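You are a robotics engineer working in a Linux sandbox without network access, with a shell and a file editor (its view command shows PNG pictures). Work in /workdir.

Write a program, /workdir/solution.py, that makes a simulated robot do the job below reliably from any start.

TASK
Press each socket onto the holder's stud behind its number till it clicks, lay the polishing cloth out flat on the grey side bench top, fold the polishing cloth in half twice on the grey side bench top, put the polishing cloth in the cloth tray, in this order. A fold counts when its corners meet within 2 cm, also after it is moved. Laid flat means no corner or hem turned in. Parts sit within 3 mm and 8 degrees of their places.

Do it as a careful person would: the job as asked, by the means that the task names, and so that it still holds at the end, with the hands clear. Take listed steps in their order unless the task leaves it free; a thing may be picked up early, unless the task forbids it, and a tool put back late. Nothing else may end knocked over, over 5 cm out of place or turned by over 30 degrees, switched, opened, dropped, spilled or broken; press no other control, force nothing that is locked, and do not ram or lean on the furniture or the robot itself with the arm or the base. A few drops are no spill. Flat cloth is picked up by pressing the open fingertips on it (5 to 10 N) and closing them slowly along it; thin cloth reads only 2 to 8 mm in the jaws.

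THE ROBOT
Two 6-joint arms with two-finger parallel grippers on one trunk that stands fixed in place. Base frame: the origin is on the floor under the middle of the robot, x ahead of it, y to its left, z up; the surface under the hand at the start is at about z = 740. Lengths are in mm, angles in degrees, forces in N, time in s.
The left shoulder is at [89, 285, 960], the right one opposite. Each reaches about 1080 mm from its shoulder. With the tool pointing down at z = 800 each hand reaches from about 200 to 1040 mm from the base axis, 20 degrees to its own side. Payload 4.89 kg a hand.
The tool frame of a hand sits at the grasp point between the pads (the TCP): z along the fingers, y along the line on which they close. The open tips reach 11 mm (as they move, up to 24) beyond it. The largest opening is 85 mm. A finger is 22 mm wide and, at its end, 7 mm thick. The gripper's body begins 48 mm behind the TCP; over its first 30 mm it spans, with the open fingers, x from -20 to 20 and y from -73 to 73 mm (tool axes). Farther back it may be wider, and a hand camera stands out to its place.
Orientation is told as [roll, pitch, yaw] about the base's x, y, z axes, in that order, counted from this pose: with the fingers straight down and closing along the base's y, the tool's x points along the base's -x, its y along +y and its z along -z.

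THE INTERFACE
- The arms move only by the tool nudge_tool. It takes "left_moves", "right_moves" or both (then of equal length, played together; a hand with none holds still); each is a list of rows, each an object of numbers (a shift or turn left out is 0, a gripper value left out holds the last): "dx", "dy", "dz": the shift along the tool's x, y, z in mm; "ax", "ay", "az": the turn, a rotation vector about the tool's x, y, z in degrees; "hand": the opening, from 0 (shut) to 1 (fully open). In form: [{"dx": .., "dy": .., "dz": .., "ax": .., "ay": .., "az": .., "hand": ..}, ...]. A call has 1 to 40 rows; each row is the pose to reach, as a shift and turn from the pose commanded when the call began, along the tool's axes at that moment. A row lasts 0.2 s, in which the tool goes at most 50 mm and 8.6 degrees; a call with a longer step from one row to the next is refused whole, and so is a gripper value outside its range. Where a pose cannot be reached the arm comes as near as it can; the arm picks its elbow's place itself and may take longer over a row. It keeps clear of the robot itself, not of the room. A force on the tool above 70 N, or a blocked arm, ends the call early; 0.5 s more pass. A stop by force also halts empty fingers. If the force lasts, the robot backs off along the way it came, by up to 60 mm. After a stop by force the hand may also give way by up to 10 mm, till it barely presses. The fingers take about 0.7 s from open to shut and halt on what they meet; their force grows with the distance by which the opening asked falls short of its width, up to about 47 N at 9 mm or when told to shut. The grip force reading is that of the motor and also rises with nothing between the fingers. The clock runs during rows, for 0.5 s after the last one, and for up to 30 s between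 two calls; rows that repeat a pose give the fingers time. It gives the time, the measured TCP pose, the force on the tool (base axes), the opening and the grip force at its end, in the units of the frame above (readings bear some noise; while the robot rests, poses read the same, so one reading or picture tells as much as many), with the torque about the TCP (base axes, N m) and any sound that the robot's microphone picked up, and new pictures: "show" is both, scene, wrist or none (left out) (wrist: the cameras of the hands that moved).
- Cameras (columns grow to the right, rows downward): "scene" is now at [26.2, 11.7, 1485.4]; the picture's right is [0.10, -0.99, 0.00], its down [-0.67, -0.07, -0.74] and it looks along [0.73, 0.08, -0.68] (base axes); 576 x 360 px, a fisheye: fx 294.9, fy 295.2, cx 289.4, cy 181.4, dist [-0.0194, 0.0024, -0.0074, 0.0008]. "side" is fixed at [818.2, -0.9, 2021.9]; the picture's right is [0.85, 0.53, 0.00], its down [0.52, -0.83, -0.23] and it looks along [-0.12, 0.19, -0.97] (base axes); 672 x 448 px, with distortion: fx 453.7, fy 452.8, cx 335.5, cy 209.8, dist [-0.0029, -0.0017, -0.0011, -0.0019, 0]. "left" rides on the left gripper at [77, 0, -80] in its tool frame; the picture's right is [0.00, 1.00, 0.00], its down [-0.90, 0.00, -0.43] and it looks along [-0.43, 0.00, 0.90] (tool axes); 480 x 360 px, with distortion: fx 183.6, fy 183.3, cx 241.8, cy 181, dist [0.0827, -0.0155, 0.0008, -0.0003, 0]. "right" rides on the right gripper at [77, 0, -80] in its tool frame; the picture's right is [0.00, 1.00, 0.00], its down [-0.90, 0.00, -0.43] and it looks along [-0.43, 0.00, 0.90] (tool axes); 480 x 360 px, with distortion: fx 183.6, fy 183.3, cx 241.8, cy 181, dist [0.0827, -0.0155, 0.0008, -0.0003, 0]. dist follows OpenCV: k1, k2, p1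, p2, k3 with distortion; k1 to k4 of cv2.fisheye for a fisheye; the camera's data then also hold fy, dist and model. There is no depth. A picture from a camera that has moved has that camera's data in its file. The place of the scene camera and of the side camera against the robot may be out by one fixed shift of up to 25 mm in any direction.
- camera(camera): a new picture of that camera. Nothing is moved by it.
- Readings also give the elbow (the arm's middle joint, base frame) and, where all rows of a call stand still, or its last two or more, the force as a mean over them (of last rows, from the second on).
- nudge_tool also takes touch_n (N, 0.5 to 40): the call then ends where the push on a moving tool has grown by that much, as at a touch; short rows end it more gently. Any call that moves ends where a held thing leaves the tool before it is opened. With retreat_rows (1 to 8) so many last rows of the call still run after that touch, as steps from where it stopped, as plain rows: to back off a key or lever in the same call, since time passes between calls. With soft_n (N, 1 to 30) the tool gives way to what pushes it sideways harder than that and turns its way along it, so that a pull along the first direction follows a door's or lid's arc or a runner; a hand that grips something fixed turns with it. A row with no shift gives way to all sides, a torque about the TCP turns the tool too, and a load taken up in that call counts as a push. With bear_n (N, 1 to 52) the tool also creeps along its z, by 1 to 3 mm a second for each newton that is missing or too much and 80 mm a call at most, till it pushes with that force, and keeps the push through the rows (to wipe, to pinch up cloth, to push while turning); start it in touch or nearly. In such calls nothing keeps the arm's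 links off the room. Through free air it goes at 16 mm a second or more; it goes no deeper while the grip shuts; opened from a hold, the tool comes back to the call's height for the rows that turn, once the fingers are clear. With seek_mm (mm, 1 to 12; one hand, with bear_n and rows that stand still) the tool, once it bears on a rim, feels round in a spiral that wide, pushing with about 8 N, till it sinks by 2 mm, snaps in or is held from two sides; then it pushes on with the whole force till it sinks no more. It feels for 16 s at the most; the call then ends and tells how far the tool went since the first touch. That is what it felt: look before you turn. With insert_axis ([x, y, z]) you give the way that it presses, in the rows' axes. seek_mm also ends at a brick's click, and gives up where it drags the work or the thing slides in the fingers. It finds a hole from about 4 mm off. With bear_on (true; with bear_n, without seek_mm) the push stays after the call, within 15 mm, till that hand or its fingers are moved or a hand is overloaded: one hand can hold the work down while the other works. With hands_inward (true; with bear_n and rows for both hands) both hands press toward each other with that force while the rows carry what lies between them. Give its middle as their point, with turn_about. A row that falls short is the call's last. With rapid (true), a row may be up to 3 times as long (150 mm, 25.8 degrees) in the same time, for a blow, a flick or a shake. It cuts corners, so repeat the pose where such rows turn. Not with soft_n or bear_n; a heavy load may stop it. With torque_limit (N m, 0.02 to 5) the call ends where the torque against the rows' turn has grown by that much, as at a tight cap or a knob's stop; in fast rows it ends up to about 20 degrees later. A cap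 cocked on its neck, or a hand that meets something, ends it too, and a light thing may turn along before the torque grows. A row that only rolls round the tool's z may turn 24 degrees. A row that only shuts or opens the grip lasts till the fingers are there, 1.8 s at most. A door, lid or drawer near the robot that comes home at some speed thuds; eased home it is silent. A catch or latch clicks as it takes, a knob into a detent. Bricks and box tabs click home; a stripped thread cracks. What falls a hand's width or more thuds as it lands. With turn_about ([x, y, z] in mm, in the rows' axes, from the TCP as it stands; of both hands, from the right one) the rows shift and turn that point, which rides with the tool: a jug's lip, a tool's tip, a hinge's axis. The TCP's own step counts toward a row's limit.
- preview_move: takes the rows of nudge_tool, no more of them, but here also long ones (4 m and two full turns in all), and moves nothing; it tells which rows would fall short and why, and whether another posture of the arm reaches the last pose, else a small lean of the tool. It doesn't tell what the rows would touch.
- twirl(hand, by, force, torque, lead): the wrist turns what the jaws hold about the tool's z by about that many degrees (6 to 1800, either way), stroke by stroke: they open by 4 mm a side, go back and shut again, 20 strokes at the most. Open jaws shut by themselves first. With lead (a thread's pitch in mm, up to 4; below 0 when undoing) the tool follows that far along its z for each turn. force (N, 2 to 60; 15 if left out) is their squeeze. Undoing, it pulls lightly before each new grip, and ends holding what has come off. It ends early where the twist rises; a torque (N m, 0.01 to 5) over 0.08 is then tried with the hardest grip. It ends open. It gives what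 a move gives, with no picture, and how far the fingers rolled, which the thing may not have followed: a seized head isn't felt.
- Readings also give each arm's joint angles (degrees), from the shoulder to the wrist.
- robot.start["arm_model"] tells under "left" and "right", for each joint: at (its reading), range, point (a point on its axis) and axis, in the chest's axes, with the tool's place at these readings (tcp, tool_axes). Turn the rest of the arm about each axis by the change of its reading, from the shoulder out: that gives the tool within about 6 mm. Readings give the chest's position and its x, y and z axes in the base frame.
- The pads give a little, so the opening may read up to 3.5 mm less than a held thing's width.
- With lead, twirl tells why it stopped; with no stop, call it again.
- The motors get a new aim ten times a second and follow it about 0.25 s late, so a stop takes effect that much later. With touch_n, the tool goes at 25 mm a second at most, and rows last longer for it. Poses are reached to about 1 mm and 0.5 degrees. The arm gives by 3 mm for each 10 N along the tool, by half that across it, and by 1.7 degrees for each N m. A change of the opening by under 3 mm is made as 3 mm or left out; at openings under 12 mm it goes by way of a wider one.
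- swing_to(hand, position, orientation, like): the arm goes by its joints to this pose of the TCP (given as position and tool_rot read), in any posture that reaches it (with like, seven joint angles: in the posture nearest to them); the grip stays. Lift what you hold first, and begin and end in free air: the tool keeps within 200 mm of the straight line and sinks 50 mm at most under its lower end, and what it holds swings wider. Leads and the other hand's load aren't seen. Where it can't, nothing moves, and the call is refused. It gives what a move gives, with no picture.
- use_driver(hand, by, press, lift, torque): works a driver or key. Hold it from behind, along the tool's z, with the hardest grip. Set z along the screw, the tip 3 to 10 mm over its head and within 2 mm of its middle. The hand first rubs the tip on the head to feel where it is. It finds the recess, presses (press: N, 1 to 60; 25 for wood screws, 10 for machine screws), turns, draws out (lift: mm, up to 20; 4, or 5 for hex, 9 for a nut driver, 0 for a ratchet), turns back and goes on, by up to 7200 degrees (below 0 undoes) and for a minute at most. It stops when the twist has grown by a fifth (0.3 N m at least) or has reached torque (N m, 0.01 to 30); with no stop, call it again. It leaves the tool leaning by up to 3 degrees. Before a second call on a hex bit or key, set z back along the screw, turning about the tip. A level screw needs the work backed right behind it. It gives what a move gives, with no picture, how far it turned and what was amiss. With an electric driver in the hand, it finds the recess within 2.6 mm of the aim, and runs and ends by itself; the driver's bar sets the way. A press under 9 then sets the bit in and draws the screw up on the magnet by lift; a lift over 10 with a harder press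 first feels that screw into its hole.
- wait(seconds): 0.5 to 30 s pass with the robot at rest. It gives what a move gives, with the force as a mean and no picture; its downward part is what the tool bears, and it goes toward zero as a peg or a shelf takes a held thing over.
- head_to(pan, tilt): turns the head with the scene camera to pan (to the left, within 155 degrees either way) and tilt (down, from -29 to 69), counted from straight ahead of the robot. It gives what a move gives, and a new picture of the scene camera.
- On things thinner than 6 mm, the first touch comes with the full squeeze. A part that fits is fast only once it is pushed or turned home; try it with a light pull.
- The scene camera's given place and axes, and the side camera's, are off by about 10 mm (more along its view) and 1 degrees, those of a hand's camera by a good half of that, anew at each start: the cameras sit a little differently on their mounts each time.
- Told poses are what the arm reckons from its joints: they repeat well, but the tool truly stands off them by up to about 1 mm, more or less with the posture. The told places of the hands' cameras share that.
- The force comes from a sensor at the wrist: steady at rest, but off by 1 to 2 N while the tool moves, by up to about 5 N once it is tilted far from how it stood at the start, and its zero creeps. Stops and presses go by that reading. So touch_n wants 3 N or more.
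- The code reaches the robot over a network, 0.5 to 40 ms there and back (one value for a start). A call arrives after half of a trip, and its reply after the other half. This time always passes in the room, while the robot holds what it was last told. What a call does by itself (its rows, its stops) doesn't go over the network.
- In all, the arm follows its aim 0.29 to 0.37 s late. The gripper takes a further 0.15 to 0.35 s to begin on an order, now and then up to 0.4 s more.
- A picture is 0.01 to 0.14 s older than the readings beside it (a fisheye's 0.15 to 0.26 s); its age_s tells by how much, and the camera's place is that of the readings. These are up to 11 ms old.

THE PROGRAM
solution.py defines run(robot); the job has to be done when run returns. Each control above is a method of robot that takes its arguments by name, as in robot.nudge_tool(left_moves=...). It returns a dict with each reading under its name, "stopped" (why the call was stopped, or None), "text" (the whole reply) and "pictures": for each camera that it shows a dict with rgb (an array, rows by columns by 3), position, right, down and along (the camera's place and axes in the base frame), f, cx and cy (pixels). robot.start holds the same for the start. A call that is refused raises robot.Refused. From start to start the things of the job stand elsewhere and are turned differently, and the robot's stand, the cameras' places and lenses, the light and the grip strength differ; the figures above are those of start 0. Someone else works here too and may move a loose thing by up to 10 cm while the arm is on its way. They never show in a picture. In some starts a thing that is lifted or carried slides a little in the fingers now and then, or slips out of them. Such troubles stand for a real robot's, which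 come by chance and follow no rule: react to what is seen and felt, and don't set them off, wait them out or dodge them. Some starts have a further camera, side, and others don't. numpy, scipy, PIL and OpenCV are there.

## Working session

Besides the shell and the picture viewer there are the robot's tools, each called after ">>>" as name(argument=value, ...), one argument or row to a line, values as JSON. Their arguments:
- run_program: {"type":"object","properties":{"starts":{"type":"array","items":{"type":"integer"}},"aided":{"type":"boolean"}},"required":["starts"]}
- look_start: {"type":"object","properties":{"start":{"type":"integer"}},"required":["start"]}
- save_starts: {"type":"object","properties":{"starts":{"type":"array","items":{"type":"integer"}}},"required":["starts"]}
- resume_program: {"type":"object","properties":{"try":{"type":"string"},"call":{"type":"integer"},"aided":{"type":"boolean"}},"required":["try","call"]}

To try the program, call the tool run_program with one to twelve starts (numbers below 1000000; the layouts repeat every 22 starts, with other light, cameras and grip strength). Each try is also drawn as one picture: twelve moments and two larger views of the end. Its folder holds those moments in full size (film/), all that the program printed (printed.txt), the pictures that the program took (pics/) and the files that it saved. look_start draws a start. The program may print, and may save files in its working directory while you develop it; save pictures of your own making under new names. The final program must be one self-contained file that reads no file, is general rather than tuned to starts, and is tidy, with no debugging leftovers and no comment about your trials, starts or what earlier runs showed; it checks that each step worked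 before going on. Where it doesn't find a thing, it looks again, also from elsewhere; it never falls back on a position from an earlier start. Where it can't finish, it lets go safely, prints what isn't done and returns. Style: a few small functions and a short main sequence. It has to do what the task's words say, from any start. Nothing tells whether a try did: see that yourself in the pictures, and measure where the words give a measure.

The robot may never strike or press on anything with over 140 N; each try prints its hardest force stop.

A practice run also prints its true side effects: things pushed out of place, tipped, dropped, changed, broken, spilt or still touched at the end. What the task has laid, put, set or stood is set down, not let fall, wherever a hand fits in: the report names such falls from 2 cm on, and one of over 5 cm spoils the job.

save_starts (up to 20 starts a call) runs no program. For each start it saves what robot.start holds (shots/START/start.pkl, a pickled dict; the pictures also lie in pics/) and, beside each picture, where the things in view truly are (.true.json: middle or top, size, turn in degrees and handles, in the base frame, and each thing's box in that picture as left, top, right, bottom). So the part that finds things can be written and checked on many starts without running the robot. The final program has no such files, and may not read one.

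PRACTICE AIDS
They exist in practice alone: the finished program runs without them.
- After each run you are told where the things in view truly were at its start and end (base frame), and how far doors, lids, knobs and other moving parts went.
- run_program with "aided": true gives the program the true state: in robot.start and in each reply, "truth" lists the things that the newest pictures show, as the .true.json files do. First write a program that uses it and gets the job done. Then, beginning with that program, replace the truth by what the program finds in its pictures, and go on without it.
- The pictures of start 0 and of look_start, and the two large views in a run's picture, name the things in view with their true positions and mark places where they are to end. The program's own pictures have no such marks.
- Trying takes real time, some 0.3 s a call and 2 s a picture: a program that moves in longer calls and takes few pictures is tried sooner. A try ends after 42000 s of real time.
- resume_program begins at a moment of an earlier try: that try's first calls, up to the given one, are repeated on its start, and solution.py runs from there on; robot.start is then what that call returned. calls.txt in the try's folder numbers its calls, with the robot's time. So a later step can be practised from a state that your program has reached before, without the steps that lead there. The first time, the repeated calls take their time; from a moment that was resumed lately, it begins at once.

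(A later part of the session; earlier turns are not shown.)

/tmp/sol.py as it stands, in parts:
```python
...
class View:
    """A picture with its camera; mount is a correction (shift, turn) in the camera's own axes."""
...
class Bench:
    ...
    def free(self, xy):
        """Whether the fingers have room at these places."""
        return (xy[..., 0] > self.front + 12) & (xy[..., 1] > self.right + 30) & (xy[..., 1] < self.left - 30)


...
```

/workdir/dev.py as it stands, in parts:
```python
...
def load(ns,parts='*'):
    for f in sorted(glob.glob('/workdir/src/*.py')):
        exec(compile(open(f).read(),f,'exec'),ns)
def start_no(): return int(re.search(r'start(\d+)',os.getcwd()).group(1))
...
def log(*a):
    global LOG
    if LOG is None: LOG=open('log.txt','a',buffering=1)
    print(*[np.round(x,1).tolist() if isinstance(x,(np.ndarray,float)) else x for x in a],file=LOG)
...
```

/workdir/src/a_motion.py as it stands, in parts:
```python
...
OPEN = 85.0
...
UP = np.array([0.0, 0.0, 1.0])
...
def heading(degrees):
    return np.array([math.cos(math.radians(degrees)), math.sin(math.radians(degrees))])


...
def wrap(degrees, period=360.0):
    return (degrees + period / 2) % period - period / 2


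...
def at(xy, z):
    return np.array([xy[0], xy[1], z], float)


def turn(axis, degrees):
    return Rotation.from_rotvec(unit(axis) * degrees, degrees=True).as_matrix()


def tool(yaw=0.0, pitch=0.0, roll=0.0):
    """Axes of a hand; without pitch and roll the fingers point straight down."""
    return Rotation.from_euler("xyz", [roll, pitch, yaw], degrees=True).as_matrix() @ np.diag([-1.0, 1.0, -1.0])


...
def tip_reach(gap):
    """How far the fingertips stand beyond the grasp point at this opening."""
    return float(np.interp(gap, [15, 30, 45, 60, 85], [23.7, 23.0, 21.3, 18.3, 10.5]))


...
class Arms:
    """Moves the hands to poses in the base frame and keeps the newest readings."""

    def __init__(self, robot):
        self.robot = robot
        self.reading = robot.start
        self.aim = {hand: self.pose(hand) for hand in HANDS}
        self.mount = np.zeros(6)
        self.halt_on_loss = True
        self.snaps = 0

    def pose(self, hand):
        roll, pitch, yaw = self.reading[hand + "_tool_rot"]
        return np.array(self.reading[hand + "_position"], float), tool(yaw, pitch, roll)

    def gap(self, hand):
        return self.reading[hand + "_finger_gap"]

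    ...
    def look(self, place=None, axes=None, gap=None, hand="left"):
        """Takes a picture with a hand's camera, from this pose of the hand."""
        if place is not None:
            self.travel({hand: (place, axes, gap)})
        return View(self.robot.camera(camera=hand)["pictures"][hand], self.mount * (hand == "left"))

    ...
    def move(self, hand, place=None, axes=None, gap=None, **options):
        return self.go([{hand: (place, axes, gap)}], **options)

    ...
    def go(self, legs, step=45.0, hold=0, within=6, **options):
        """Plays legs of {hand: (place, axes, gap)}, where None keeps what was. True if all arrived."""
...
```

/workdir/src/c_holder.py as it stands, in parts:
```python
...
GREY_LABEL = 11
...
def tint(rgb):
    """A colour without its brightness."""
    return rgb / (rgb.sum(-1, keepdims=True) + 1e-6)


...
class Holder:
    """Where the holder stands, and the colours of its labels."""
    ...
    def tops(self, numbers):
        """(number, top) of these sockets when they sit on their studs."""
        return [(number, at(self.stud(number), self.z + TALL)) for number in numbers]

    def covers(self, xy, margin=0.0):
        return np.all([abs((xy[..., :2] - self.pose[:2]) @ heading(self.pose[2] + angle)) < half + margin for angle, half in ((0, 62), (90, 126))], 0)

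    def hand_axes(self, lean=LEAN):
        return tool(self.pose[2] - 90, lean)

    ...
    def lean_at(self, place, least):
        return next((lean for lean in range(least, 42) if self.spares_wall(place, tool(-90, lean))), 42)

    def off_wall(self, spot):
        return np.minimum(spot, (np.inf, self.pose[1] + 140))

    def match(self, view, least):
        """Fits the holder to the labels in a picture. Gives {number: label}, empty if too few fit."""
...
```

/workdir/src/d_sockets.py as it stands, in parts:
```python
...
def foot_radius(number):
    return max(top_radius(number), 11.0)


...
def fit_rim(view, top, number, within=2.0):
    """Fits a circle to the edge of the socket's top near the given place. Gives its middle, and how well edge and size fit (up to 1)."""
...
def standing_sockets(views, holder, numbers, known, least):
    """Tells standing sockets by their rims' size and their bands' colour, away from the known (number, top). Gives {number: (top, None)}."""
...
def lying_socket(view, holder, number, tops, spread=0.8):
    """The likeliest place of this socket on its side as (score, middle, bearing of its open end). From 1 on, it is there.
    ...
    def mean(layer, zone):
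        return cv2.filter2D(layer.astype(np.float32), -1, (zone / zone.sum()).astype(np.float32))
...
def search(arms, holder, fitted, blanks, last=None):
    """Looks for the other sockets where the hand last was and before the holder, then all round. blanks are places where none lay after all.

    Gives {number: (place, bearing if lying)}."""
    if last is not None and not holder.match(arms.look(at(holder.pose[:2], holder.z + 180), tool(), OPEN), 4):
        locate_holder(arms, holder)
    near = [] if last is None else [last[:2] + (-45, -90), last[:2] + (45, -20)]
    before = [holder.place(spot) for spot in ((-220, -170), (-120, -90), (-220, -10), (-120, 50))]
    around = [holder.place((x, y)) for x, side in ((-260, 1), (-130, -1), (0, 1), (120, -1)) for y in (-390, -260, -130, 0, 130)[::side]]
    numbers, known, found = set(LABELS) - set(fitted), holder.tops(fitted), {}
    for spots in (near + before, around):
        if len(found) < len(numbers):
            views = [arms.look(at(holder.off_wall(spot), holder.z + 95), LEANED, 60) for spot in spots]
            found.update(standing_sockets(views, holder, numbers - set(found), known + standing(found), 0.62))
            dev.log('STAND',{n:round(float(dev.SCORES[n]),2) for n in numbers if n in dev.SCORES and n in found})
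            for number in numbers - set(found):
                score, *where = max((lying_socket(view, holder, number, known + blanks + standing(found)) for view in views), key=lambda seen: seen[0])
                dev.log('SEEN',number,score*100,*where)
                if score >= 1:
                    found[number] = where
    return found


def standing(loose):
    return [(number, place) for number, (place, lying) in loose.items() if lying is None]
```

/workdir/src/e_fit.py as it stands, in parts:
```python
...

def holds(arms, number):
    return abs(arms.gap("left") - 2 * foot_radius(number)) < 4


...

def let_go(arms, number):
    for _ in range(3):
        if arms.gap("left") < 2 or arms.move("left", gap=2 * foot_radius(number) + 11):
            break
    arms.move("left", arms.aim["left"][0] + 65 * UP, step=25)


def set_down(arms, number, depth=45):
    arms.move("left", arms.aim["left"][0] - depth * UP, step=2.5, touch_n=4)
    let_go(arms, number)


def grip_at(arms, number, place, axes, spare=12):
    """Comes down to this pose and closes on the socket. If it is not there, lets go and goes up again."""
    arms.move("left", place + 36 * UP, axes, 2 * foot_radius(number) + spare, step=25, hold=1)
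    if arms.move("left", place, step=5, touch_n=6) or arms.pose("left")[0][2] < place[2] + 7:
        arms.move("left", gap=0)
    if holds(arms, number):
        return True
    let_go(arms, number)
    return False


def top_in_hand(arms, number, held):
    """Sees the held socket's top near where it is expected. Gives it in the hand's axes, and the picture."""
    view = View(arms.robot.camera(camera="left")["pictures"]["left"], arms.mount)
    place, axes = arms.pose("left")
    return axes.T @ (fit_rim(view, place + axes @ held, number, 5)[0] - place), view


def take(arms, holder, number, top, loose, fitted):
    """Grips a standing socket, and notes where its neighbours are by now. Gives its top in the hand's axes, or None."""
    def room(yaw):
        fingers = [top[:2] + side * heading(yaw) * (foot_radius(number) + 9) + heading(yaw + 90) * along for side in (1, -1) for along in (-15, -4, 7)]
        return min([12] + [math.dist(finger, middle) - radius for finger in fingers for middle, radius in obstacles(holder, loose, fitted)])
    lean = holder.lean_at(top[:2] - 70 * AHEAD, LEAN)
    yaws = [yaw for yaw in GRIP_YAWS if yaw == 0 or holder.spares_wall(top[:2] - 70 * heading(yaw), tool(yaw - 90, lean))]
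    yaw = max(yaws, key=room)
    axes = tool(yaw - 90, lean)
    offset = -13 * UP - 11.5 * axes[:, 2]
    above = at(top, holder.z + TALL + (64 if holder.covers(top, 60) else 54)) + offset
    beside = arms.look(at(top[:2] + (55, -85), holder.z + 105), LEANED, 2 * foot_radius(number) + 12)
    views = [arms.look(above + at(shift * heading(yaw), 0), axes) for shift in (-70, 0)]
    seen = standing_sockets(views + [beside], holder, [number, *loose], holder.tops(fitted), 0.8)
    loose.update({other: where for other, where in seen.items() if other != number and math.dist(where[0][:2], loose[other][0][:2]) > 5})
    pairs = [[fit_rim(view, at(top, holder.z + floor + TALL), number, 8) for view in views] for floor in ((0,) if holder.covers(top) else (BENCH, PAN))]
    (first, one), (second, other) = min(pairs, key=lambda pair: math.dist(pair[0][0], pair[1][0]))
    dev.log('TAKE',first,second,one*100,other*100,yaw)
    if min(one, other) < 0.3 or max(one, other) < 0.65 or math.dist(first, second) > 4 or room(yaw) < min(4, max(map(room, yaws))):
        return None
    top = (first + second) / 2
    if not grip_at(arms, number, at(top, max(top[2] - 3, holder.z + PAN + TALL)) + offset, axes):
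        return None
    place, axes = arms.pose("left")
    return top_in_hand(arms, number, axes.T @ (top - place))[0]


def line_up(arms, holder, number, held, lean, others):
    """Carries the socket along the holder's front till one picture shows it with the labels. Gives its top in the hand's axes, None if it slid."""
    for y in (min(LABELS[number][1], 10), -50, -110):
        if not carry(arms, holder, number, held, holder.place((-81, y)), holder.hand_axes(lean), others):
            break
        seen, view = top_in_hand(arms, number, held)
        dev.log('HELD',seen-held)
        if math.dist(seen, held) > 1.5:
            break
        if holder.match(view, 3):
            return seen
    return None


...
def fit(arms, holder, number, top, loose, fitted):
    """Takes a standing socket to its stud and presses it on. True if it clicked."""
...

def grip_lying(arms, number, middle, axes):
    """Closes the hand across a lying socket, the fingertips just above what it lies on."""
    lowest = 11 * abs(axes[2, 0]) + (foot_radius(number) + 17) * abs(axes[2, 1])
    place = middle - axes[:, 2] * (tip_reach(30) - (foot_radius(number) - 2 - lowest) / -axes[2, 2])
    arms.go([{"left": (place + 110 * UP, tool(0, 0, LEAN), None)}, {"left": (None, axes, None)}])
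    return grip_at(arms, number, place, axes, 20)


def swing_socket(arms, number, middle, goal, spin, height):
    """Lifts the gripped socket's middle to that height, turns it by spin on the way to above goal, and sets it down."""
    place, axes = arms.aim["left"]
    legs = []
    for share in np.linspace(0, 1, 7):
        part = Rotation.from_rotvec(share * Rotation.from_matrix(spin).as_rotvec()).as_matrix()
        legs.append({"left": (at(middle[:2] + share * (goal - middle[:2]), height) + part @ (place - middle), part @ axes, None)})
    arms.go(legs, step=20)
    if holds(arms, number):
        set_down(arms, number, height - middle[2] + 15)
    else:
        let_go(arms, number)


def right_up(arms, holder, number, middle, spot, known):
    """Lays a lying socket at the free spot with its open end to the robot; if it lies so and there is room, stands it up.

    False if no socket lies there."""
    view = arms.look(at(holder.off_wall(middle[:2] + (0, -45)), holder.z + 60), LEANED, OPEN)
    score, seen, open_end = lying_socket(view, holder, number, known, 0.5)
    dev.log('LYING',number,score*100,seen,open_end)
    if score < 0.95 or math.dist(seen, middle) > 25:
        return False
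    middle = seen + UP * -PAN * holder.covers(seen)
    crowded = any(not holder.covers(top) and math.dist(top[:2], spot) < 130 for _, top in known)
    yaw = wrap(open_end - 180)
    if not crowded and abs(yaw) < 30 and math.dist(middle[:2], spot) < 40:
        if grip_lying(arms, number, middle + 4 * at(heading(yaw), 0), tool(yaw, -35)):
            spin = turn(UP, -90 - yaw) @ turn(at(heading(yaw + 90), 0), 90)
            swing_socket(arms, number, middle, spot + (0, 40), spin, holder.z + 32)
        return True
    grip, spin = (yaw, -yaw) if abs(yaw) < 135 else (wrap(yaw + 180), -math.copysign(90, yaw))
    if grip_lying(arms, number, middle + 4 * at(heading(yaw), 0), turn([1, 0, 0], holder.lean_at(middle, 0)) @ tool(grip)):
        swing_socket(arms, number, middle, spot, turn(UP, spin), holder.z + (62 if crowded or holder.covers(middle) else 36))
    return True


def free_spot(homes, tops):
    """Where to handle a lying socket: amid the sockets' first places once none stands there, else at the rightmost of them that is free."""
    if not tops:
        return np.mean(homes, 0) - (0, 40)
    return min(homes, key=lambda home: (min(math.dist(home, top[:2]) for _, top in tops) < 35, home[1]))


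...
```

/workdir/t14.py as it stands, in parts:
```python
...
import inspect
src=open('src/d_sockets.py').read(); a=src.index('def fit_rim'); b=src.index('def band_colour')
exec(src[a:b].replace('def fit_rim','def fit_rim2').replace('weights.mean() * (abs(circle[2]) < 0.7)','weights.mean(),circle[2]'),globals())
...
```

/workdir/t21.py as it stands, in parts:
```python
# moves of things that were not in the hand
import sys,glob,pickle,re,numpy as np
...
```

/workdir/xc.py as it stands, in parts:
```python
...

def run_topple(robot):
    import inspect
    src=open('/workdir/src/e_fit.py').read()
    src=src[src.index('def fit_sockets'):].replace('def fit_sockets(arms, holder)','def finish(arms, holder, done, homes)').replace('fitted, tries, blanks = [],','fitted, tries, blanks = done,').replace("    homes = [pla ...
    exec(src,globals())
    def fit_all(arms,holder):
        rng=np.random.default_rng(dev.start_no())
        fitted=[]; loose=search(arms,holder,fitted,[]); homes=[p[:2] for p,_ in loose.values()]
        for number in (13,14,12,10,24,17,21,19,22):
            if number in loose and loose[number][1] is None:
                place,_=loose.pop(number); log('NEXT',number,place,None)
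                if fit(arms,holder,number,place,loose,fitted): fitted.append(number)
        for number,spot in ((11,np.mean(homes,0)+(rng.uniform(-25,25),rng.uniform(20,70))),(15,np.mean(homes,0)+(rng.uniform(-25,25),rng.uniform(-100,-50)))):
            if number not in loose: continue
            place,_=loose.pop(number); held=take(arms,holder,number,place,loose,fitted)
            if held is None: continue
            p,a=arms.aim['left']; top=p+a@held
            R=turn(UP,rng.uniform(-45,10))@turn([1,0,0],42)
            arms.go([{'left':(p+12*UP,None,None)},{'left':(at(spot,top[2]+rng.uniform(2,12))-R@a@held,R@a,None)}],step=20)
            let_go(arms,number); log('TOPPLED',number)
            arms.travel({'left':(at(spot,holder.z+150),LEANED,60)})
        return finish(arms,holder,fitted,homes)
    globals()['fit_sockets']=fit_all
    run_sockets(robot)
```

```bash
cd /workdir && sed -n 1,40p xc.py; cat dev.py
```

```text
# cloth experiments (dev)
import dev
from dev import log
dev.load(globals())
def begin(robot):
    spy=dev.Spy(robot); arms=Arms(spy)
    arms.move('right',[520,-420,1030],tool(),OPEN)
    holder=Holder(752); locate_holder(arms,holder); feel_plate(arms,holder); log('CAL',calibrate(arms,holder),str(np.round(arms.mount,3).tolist()),holder.z)
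    bench=find_bench(arms,holder)
    return spy,arms,holder,bench

def cached(robot,run):
    import re,glob
    L=open(glob.glob('/workdir/runs/'+run)[0]+'/log.txt').read().split('\n')
    spy=dev.Spy(robot); arms=Arms(spy)
    g=lambda k:[l for l in L if l.startswith(k)][0]
    arms.mount=np.array(eval(re.search(r'\[.*\]',g('CAL')).group(0)))
    z,f,l=map(float,g('BENCH').split()[1:]); bench=Bench(z,f,l,float(g('STRIP').split()[1]))
    log(g('CAL')); log(g('BENCH')); log(g('STRIP'))
    return spy,arms,bench

def state(spy,arms,name,tag=''):
    sn=arms.heard("snap"); r=spy.r.camera(camera="left"); T={t['name']:t for t in r.get('truth') or []}
    t=[v for k,v in T.items() if k.startswith(name+' ')]
    p,a=arms.pose('left'); tip=p+tip_reach(arms.gap('left'))*a[:,2]-11*a[:,0]
    log('S',tag,'edge',tip,'rot',np.array(arms.reading['left_tool_rot']),'F',arms.force('left'),'M',str(arms.reading['left_moment']),'gap',arms.gap('left'),*([t[0]['centre'],t[0]['tilt']] if t else []),T.get('socket holder',{}).get('centre'),'snap' if arms.heard('snap') else '')
def exp(robot):
    spy=dev.Spy(robot); arms=Arms(spy)
    state(spy,arms,'ten')
    p=arms.aim['left'][0]
    for d in (12,14,16,18,20,22,24,26,28,30,32):
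        arms.move('left',p-d*UP,step=3,hold=2,within=30); state(spy,arms,'ten',d)
        if arms.reading['stopped'] or arms.force('left')[2]>55: break
    arms.move('left',p); state(spy,arms,'ten','up')

def exp(robot):
    spy=dev.Spy(robot); arms=Arms(spy)
    arms.mount=np.array(eval(re.search(r'\[.*\]',[l for l in open('/workdir/runs/050_start28/log.txt') if l.startswith('CAL')][0]).group(0)))
    holder=Holder(752.6); holder.pose=np.array([770,324,-1.0])
    arms.move('left',arms.aim['left'][0]+40*UP)
import os,re,time,pickle,glob,json,sys,traceback
import numpy as np, cv2
def load(ns,parts='*'):
    for f in sorted(glob.glob('/workdir/src/*.py')):
        exec(compile(open(f).read(),f,'exec'),ns)
def start_no(): return int(re.search(r'start(\d+)',os.getcwd()).group(1))
LOG=None
def log(*a):
    global LOG
    if LOG is None: LOG=open('log.txt','a',buffering=1)
    print(*[np.round(x,1).tolist() if isinstance(x,(np.ndarray,float)) else x for x in a],file=LOG)
KNOWN=re.compile(r"^(time|(left|right)_(position|tool_rot|contact_force|moment|finger_gap|grasp_force|joint angles|elbow)|chest|head pan|(left|right) joints allow|taken|(left|right)_mean force)")
class Spy:
    def __init__(s,robot): globals()['SPY']=s; s.r=robot; s.start=robot.start; s.Refused=robot.Refused; s.n=0; s.truth=robot.start.get('truth'); s.pics=[]
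    def __getattr__(s,name):
        def call(**kw):
            t=time.time(); r=getattr(s.r,name)(**kw); s.n+=1
            if name=='preview_move': log(f'#{s.n} preview',r['text'][:150]); return r
            who=[f.name for f in traceback.extract_stack()[:-1] if '/src/' in f.filename and f.name not in('go','move')][-1:]
            line=f"#{s.n} {name[:6]} {''.join(who)} t={r.get('time')} ({time.time()-t:.0f}s)"
            for h in ('left','right'):
                if h+'_moves' in kw:
                    line+=f" {h[0].upper()}{np.round(r[h+'_position'],1).tolist()} r{np.round(r[h+'_tool_rot']).astype(int).tolist()} F{r[h+'_contact_force']} g{r[h+'_finger_gap']}/{r[h+'_grasp_force']:.0f}".replace(', ',',')
            line+=''.join(f' {k}={v}' for k,v in kw.items() if not k.endswith('moves'))
            line+=' '+' | '.join(l[:230] for l in r['text'].split('\n') if l and not KNOWN.match(l))
            log(line)
            if r.get('pictures'):
                s.truth=r.get('truth',s.truth)
                if s.truth:
                    c=[t for t in s.truth if t['name']=='polishing cloth']
                    if c and getattr(s.r,'x',1) and s.__dict__.get('lastc')!=c[0]['own_corners']:
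                        s.lastc=c[0]['own_corners']; log('    CLOTH',np.array(c[0]['own_corners']).astype(int).tolist(),str(c[0]['lies_open']),c[0]['top_z'])
                for c,p in r['pictures'].items():
                    pickle.dump(dict(p,truth=r.get('truth'),reading={k:v for k,v in r.items() if k not in('pictures','truth','text')}),open(f'p{s.n:03d}_{c}.pkl','wb'))
            return r
        return call
    def thing(s,name): return [t for t in s.truth if t['name']==name][0]
class AidedBench:
    def __init__(s,spy):
        b=np.array(spy.thing('grey side bench top')['top']); s.z=740.; s.front=b[0]-327.5; s.left=b[1]+150; s.right=b[1]-540
        s.spread=np.array([s.front+190,s.left-205])
def aided_tray(ns,arms,spy,bench):
    t=spy.thing('cloth tray inside'); c=np.array(t['top'][:2]); n=ns['heading'](-90+ns['wrap'](t['yaw']+90,90))
    R=ns['tool'](ns['wrap'](ns['bearing'](n)+90,180)); p=c+n*115; at=ns['at']; q=p+[0,bench.right+125-c[1]]
    arms.go([{'right':(at(p,860),R,35)},{'right':(at(p,783),R,35)}])
    arms.move('right',gap=0,show='wrist')
    arms.move('right',at(q,784),step=20)
    arms.move('right',gap=35); arms.move('right',at(q,880))
def run_no(): return int(os.path.basename(os.getcwd())[:3])
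def snap(spy,name='left'):
    return spy.camera(camera=name)
SPY=None
def cloth(o):
    pickle.dump(o.ring,open(f'o{SPY.n:03d}.ring','wb'))
    log('OUTLINE',SPY.n if SPY else '',f'area {o.area/335**2:.3f}',o.corners(),'sides',o.sides(),'flaws',np.array(o.flaws()))
    if SPY and SPY.truth:
        c=[t for t in SPY.truth if t['name']=='polishing cloth']
        if c:
            c=np.array(c[0]['own_corners']); log('CORNERS',[round(float(np.linalg.norm(c[i]-c[j]))) for i,j in ((0,1),(1,2),(2,3),(3,0),(0,2),(1,3))])

def chosen(pair,worth):
    c=np.array([t for t in SPY.truth if t['name']=='polishing cloth'][0]['own_corners'])[:,:2] if SPY.truth else np.zeros((4,2))
    log('CHOSEN',*[f"{np.round(p).tolist()} sq{q:.2f} c{np.linalg.norm(c-p,axis=1).argmin()}@{np.linalg.norm(c-p,axis=1).min():.0f}" for p,_,q in pair],f'worth {worth:.2f}')
def variant():
    return (30,18,-3)
SCORES={}
```

```bash
cd /workdir && for r in 052 053 054 055 056 057; do grep -H TAKE runs/${r}_*/log.txt 2>/dev/null | python -c "
import sys,re
n=0
for l in sys.stdin:
    v=[float(x) for x in re.findall(r'-?\d+\.?\d*',l.split('TAKE')[1])]
    n+=1
    import math
    if min(v[6:8])<45 or max(v[6:8])<65 or math.dist(v[:3],v[3:6])>3: print(l.strip())
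print(n)
"; done
```

```text
0
runs/053_start32/log.txt:TAKE [630.3, 375.7, 782.4] [629.3, 376.3, 782.4] 97.1 34.9 65
92
115
90
101
runs/057_start73/log.txt:TAKE [657.9, 391.1, 778.3] [673.2, 369.2, 778.3] -29634.5 -343.5 0
runs/057_start75/log.txt:TAKE [654.1, 349.4, 783.6] [650.6, 351.6, 783.6] 93.4 -4.2 65
runs/057_start75/log.txt:TAKE [655.7, 350.7, 779.6] [651.9, 351.1, 779.6] 91.3 31.7 65
runs/057_start75/log.txt:TAKE [653.0, 349.4, 783.6] [649.5, 351.1, 783.6] 95.1 22.1 65
runs/057_start75/log.txt:TAKE [654.4, 350.4, 779.6] [650.1, 351.0, 779.6] 92.2 1.3 65
runs/057_start75/log.txt:TAKE [653.0, 349.4, 783.6] [649.6, 351.3, 783.6] 91.1 6.8 65
runs/057_start75/log.txt:TAKE [653.2, 349.2, 783.6] [649.8, 351.5, 783.6] 98.5 26.1 65
runs/057_start75/log.txt:TAKE [653.2, 349.2, 783.6] [650.3, 351.2, 783.6] 92.0 30.9 65
runs/057_start82/log.txt:TAKE [603.1, 449.4, 782.8] [600.7, 450.4, 782.8] 95.7 29.7 65
runs/057_start82/log.txt:TAKE [602.8, 449.5, 782.8] [599.7, 450.2, 782.8] 96.1 -2.2 65
115
```

```bash
cd /workdir && cp -r src src_057 && python - <<'E'
import re
p='src/e_fit.py'; s=open(p).read()
def rep(a,b,n=1):
    global s
    assert s.count(a)>=1,a
    if n: assert s.count(a)==n,(a,s.count(a))
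    s=s.replace(a,b)
rep('''def holds(arms, number):
    return abs(arms.gap("left") - 2 * foot_radius(number)) < 4
''','''def holds(arms):
    return abs(arms.gap("left") - arms.width) < 4
''')
rep('holds(arms, number)','holds(arms)',0)
rep('''def let_go(arms, number):''','def let_go(arms):')
rep('gap=2 * foot_radius(number) + 11','gap=arms.width + 11')
rep('let_go(arms, number)','let_go(arms)',0)
rep('def set_down(arms, number, depth=45):','def set_down(arms, depth):')
rep('set_down(arms, number, ','set_down(arms, ',0)
rep('''def grip_at(arms, number, place, axes, spare=12):
    """Comes down to this pose and closes on the socket. If it is not there, lets go and goes up again."""
    arms.move("left", place + 36 * UP, axes, 2 * foot_radius(number) + spare, step=25, hold=1)
''','''def grip_at(arms, width, place, axes, spare=12):
    """Comes down to this pose and closes on a thing of that width. If it is not there, lets go and goes up again."""
    arms.width = width
    arms.move("left", place + 36 * UP, axes, width + spare, step=25, hold=1)
''')
rep('grip_at(arms, number, at(top,','grip_at(arms, 2 * foot_radius(number), at(top,')
rep('''    view = View(arms.robot.camera(camera="left")["pictures"]["left"], arms.mount)
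    place, axes = arms.pose("left")
    return axes.T @ (fit_rim(view, place + axes @ held, number, 5)[0] - place), view
''','''    view = arms.look()
    place, axes = arms.pose("left")
    top, rim = fit_rim(view, place + axes @ held, number, 5)
    return axes.T @ (top - place), rim, view
''')
rep('''    beside = arms.look(at(top[:2] + (55, -85), holder.z + 105), LEANED, 2 * foot_radius(number) + 12)
    views = [arms.look(above + at(shift * heading(yaw), 0), axes) for shift in (-70, 0)]
    seen = standing_sockets(views + [beside], holder,''','''    views = [arms.look(at(top[:2] + (55, -85), holder.z + 105), LEANED, 2 * foot_radius(number) + 12),
             *(arms.look(above + at(shift * heading(yaw), 0), axes) for shift in (-70, 0))]
    seen = standing_sockets(views, holder,''')
rep('''    pairs = [[fit_rim(view, at(top, holder.z + floor + TALL), number, 8) for view in views] for floor in ((0,) if holder.covers(top) else (BENCH, PAN))]
    (first, one), (second, other) = min(pairs, key=lambda pair: math.dist(pair[0][0], pair[1][0]))
''','''    (first, one), (second, other) = best_two_rims(views, holder, number, top)
''')
rep('''    return top_in_hand(arms, number, axes.T @ (top - place))[0]
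''','''    seen, rim, _ = top_in_hand(arms, number, axes.T @ (top - place))
    dev.log('INHAND',seen-axes.T @ (top - place),rim*100)
    return seen if rim > 0.5 else axes.T @ (top - place)
''')
rep('seen, view = top_in_hand(arms, number, held)\n        dev.log(\'HELD\',seen-held)','seen, _, view = top_in_hand(arms, number, held)\n        dev.log(\'HELD\',seen-held,_*100)')
rep('''def take(arms, holder''','''def best_two_rims(views, holder, number, top):
    """The two fits of this socket's rim that are clearest and agree best, whatever it stands on. The last picture is preferred."""
    pairs = []
    for floor in (0,) if holder.covers(top) else (BENCH, PAN):
        first, second, last = (fit_rim(view, at(top, holder.z + floor + TALL), number, 8) for view in views)
        pairs += [(0.25, second, last), (0.0, first, second)]
    return max(pairs, key=lambda pair: pair[0] + min(pair[1][1], pair[2][1]) - math.dist(pair[1][0], pair[2][0]) / 5)[1:]


def take(arms, holder''')
rep('''def grip_lying(arms, number, middle, axes):
    """Closes the hand across a lying socket, the fingertips just above what it lies on."""
    lowest = 11 * abs(axes[2, 0]) + (foot_radius(number) + 17) * abs(axes[2, 1])
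    place = middle - axes[:, 2] * (tip_reach(30) - (foot_radius(number) - 2 - lowest) / -axes[2, 2])
    arms.go([{"left": (place + 110 * UP, tool(0, 0, LEAN), None)}, {"left": (None, axes, None)}])
    return grip_at(arms, number, place, axes, 20)
''','''def grip_lying(arms, width, middle, floor, axes):
    """Closes the hand on a lying socket, the fingertips just above that floor."""
    lowest = 11 * abs(axes[2, 0]) + (width / 2 + 17) * abs(axes[2, 1])
    place = middle - axes[:, 2] * (tip_reach(width + 6) - (middle[2] - floor - 2 - lowest) / -axes[2, 2])
    arms.go([{"left": (place + 110 * UP, tool(0, 0, LEAN), None)}, {"left": (None, axes, None)}])
    return grip_at(arms, width, place, axes, 20)
''')
rep('def swing_socket(arms, number, middle','def swing_socket(arms, middle')
i=s.index('def right_up('); 
s=s[:i]+'''def free_spot(homes, loose):
    """Where to handle a lying socket: amid the sockets' first places once none stands there, else at the rightmost of them that is free."""
    def room(spot):
        return min([75] + [math.dist(spot, place[:2]) for place, _ in loose.values()])
    if standing(loose):
        return min(homes, key=lambda home: (room(home) < 35, home[1]))
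    return max(np.mean(homes, 0) - [(0, 40), (0, 85), (0, -5)], key=lambda spot: room(spot + (0, 20)))


def right_up(arms, holder, number, middle, spot, hidden, crowded):
    """Lays a lying socket at the free spot with its open end to the robot; if it lies so and there is room, stands it up.

    By the wall, where the hand must lean, it is taken by its ends if it lies along x. False if no socket lies there."""
    view = arms.look(at(holder.off_wall(middle[:2] + (0, -45)), holder.z + 60), LEANED, OPEN)
    score, seen, open_end = lying_socket(view, holder, number, hidden, 0.5)
    dev.log('LYING',number,score*100,seen,open_end)
    if score < 0.95 or math.dist(seen, middle) > 25:
        return False
    middle, width, yaw = seen + UP * -PAN * holder.covers(seen), 2 * foot_radius(number), wrap(open_end - 180)
    foot, floor, lean = middle + 4 * at(heading(yaw), 0), middle[2] - width / 2, holder.lean_at(middle, 0)
    height = holder.z + (62 if crowded or holder.covers(middle) else 36)
    if not crowded and abs(yaw) < 30 and math.dist(middle[:2], spot) < 40:
        if grip_lying(arms, width, foot, floor, tool(yaw, -35)):
            swing_socket(arms, middle, spot + (0, 40), turn(UP, -90 - yaw) @ turn(at(heading(yaw + 90), 0), 90), holder.z + 32)
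    elif lean > 10 and abs(wrap(yaw, 180)) < 40:
        if grip_lying(arms, TALL, at(middle, holder.z + 18), holder.z, tool(wrap(yaw, 180) - 90, lean + 4)):
            swing_socket(arms, middle, spot, np.eye(3), height)
    else:
        grip, spin = (yaw, -yaw) if abs(yaw) < 135 else (wrap(yaw + 180), -math.copysign(90, yaw))
        if grip_lying(arms, width, foot, floor, turn([1, 0, 0], lean) @ tool(grip)):
            swing_socket(arms, middle, spot, turn(UP, spin), height)
    return True


def fit_sockets(arms, holder):
    """Gives the numbers of the sockets that could not be fitted."""
    fitted, tries, blanks = [], dict.fromkeys(LABELS, 0), []
    def urgency(number):
        place, lying = loose[number]
        in_the_way = holder.covers(place, 35)
        if lying is None:
            return True, in_the_way, -tries[number] // 3, LABELS[number][0], round(place[0] / 50), -place[1]
        return in_the_way, in_the_way, -(tries[number] // 4), -math.dist(place[:2], free_spot(homes, {}))
    loose = search(arms, holder, fitted, blanks)
    homes = [place[:2] for place, _ in loose.values()]
    while loose and sum(tries.values()) < 45:
        number = max(loose, key=urgency)
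        tries[number] += 1
        place, lying = loose.pop(number)
        dev.log('NEXT',number,place,lying)
        if lying is not None:
            spot = free_spot(homes, loose)
            crowded = any(math.dist(top[:2], spot) < 130 for _, top in standing(loose))
            if not right_up(arms, holder, number, place, spot, holder.tops(fitted) + blanks + tops_of(loose), crowded):
                blanks += tops_of({number: (place, lying)})
        elif fit(arms, holder, number, place, loose, fitted):
            fitted.append(number)
            if loose or len(fitted) == len(LABELS):
                continue
        loose = search(arms, holder, fitted, blanks, arms.pose("left")[0])
        if blanks and not loose:
            blanks.clear()
            loose = search(arms, holder, fitted, blanks)
    return [number for number in LABELS if number not in fitted]
'''
open(p,'w').write(s)

p='src/a_motion.py'; s=open(p).read()
rep('''        self.snaps = 0
''','''        self.snaps = 0
        self.width = 0.0
''')
rep('''    """Moves the hands to poses in the base frame and keeps the newest readings."""''','''    """Moves the hands to poses in the base frame. Keeps the newest readings, the count of clicks heard and the width of what is gripped."""''')
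open(p,'w').write(s)

p='src/d_sockets.py'; s=open(p).read()
rep('''            for number in numbers - set(found):
                score, *where = max((lying_socket(view, holder, number, known + blanks + standing(found)) for view in views), key=lambda seen: seen[0])
''','''            for number in sorted(numbers - set(found), key=lambda label: -np.ptp(tint(holder.colours[label]))):
                score, *where = max((lying_socket(view, holder, number, known + blanks + tops_of(found)) for view in views), key=lambda seen: seen[0])
''')
rep('known + standing(found), 0.62','known + standing(found), 0.62')
s+='''

def tops_of(loose):
    """(number, top) of all loose sockets; a lying one counts as standing at its middle."""
    return [(number, place + 15 * UP * (lying is not None)) for number, (place, lying) in loose.items()]
'''
open(p,'w').write(s)
E
grep -n "tint\|colours" t21.py | head; python - <<'E'
import pickle,glob,numpy as np,sys
sys.path.insert(0,'/workdir')
import dev
dev.load(globals())
for run in sorted(glob.glob('/workdir/runs/057_start*'))[:8]:
    h=Holder(752.5)
    f=sorted(glob.glob(run+'/p0*_left.pkl'))
    for x in f[1:4]:
        v=View(pickle.load(open(x,'rb')))
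        pairs=h.match(v,9)
        if pairs:
            print({n:round(float(np.ptp(tint(l[2]))),2) for n,l in pairs.items()},[np.round(pairs[n][2]).tolist() for n in (11,15) if n in pairs]); break
E
```

```text
{10: 0.38, 11: 0.02, 12: 0.32, 13: 0.22, 14: 0.2, 15: 0.03, 17: 0.39, 19: 0.14, 21: 0.14, 22: 0.18, 24: 0.2} [[125.0, 118.0, 116.0], [246.0, 235.0, 224.0]]
{10: 0.37, 11: 0.01, 12: 0.31, 13: 0.23, 14: 0.2, 15: 0.03, 17: 0.38, 19: 0.14, 21: 0.12, 22: 0.18, 24: 0.19} [[110.0, 107.0, 105.0], [241.0, 231.0, 218.0]]
{10: 0.38, 11: 0.01, 12: 0.31, 13: 0.23, 14: 0.2, 15: 0.03, 17: 0.38, 19: 0.14, 21: 0.13, 22: 0.18, 24: 0.19} [[103.0, 100.0, 99.0], [235.0, 227.0, 217.0]]
{10: 0.38, 11: 0.03, 12: 0.32, 13: 0.21, 14: 0.2, 15: 0.02, 17: 0.38, 19: 0.13, 21: 0.14, 22: 0.17, 24: 0.2} [[131.0, 124.0, 119.0], [254.0, 252.0, 240.0]]
{10: 0.38, 11: 0.02, 12: 0.32, 13: 0.21, 14: 0.2, 15: 0.05, 17: 0.39, 19: 0.13, 21: 0.14, 22: 0.17, 24: 0.21} [[105.0, 101.0, 98.0], [241.0, 225.0, 209.0]]
{10: 0.35, 11: 0.01, 12: 0.3, 13: 0.25, 14: 0.19, 15: 0.03, 17: 0.38, 19: 0.15, 21: 0.13, 22: 0.18, 24: 0.19} [[114.0, 112.0, 113.0], [237.0, 225.0, 217.0]]
{10: 0.35, 11: 0.01, 12: 0.31, 13: 0.25, 14: 0.19, 15: 0.01, 17: 0.36, 19: 0.16, 21: 0.12, 22: 0.19, 24: 0.17} [[103.0, 101.0, 104.0], [224.0, 217.0, 216.0]]
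{10: 0.35, 11: 0.01, 12: 0.3, 13: 0.24, 14: 0.19, 15: 0.01, 17: 0.36, 19: 0.15, 21: 0.12, 22: 0.18, 24: 0.18} [[110.0, 107.0, 109.0], [244.0, 241.0, 236.0]]
```

```bash
cd /workdir && python - <<'E'
p='src/d_sockets.py'; s=open(p).read()
a="key=lambda label: -np.ptp(tint(holder.colours[label]))):"
assert a in s
s=s.replace(a,"key=holder.greyness):")
open(p,'w').write(s)
p='src/c_holder.py'; s=open(p).read()
a="    def hand_axes(self"
s=s.replace(a,'''    def greyness(self, number):
        return -math.dist(tint(self.colours[number]), tint(self.colours[GREY_LABEL]))

'''+a)
open(p,'w').write(s)
p='xc.py'; s=open(p).read()
i=s.index('def run_topple')
t=s[i:]
t=t.replace("let_go(arms,number); log('TOPPLED',number)","let_go(arms); log('TOPPLED',number)").replace("rng.uniform(2,12)","rng.uniform(12,20)")
t=t.replace("""            R=turn(UP,rng.uniform(-45,10))@turn([1,0,0],42)
""","""            R=turn(UP,rng.uniform(-45,10))@turn([1,0,0],42)
            if dev.start_no()%2 and number==11:
                sg=rng.choice([-1,1]); R=turn([0,1,0],sg*42); spot=np.array([np.mean(homes,0)[0]+rng.uniform(-15,15),np.max(homes,0)[1]-rng.uniform(15,40)])
""")
open(p,'w').write(s[:i]+t)
E
tail -32 xc.py; cat solution.py
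```

```text
        old=Holder.lean_at
        def spy(self,place,least):
            r=old(self,place,least); log('LEANAT',r); return r
        Holder.lean_at=spy
    run_sockets(robot)

def run_topple(robot):
    import inspect
    src=open('/workdir/src/e_fit.py').read()
    src=src[src.index('def fit_sockets'):].replace('def fit_sockets(arms, holder)','def finish(arms, holder, done, homes)').replace('fitted, tries, blanks = [],','fitted, tries, blanks = done,').replace("    homes = [place[:2] for place, _ in loose.values()]\n",'')
    exec(src,globals())
    def fit_all(arms,holder):
        rng=np.random.default_rng(dev.start_no())
        fitted=[]; loose=search(arms,holder,fitted,[]); homes=[p[:2] for p,_ in loose.values()]
        for number in (13,14,12,10,24,17,21,19,22):
            if number in loose and loose[number][1] is None:
                place,_=loose.pop(number); log('NEXT',number,place,None)
                if fit(arms,holder,number,place,loose,fitted): fitted.append(number)
        for number,spot in ((11,np.mean(homes,0)+(rng.uniform(-25,25),rng.uniform(20,70))),(15,np.mean(homes,0)+(rng.uniform(-25,25),rng.uniform(-100,-50)))):
            if number not in loose: continue
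            place,_=loose.pop(number); held=take(arms,holder,number,place,loose,fitted)
            if held is None: continue
            p,a=arms.aim['left']; top=p+a@held
            R=turn(UP,rng.uniform(-45,10))@turn([1,0,0],42)
            if dev.start_no()%2 and number==11:
                sg=rng.choice([-1,1]); R=turn([0,1,0],sg*42); spot=np.array([np.mean(homes,0)[0]+rng.uniform(-15,15),np.max(homes,0)[1]-rng.uniform(15,40)])
            arms.go([{'left':(p+12*UP,None,None)},{'left':(at(spot,top[2]+rng.uniform(12,20))-R@a@held,R@a,None)}],step=20)
            let_go(arms); log('TOPPLED',number)
            arms.travel({'left':(at(spot,holder.z+150),LEANED,60)})
        return finish(arms,holder,fitted,homes)
    globals()['fit_sockets']=fit_all
    run_sockets(robot)
import sys; sys.path.insert(0,'/workdir')
import xc, dev
def run(robot):
    xc.run_topple(robot)
```

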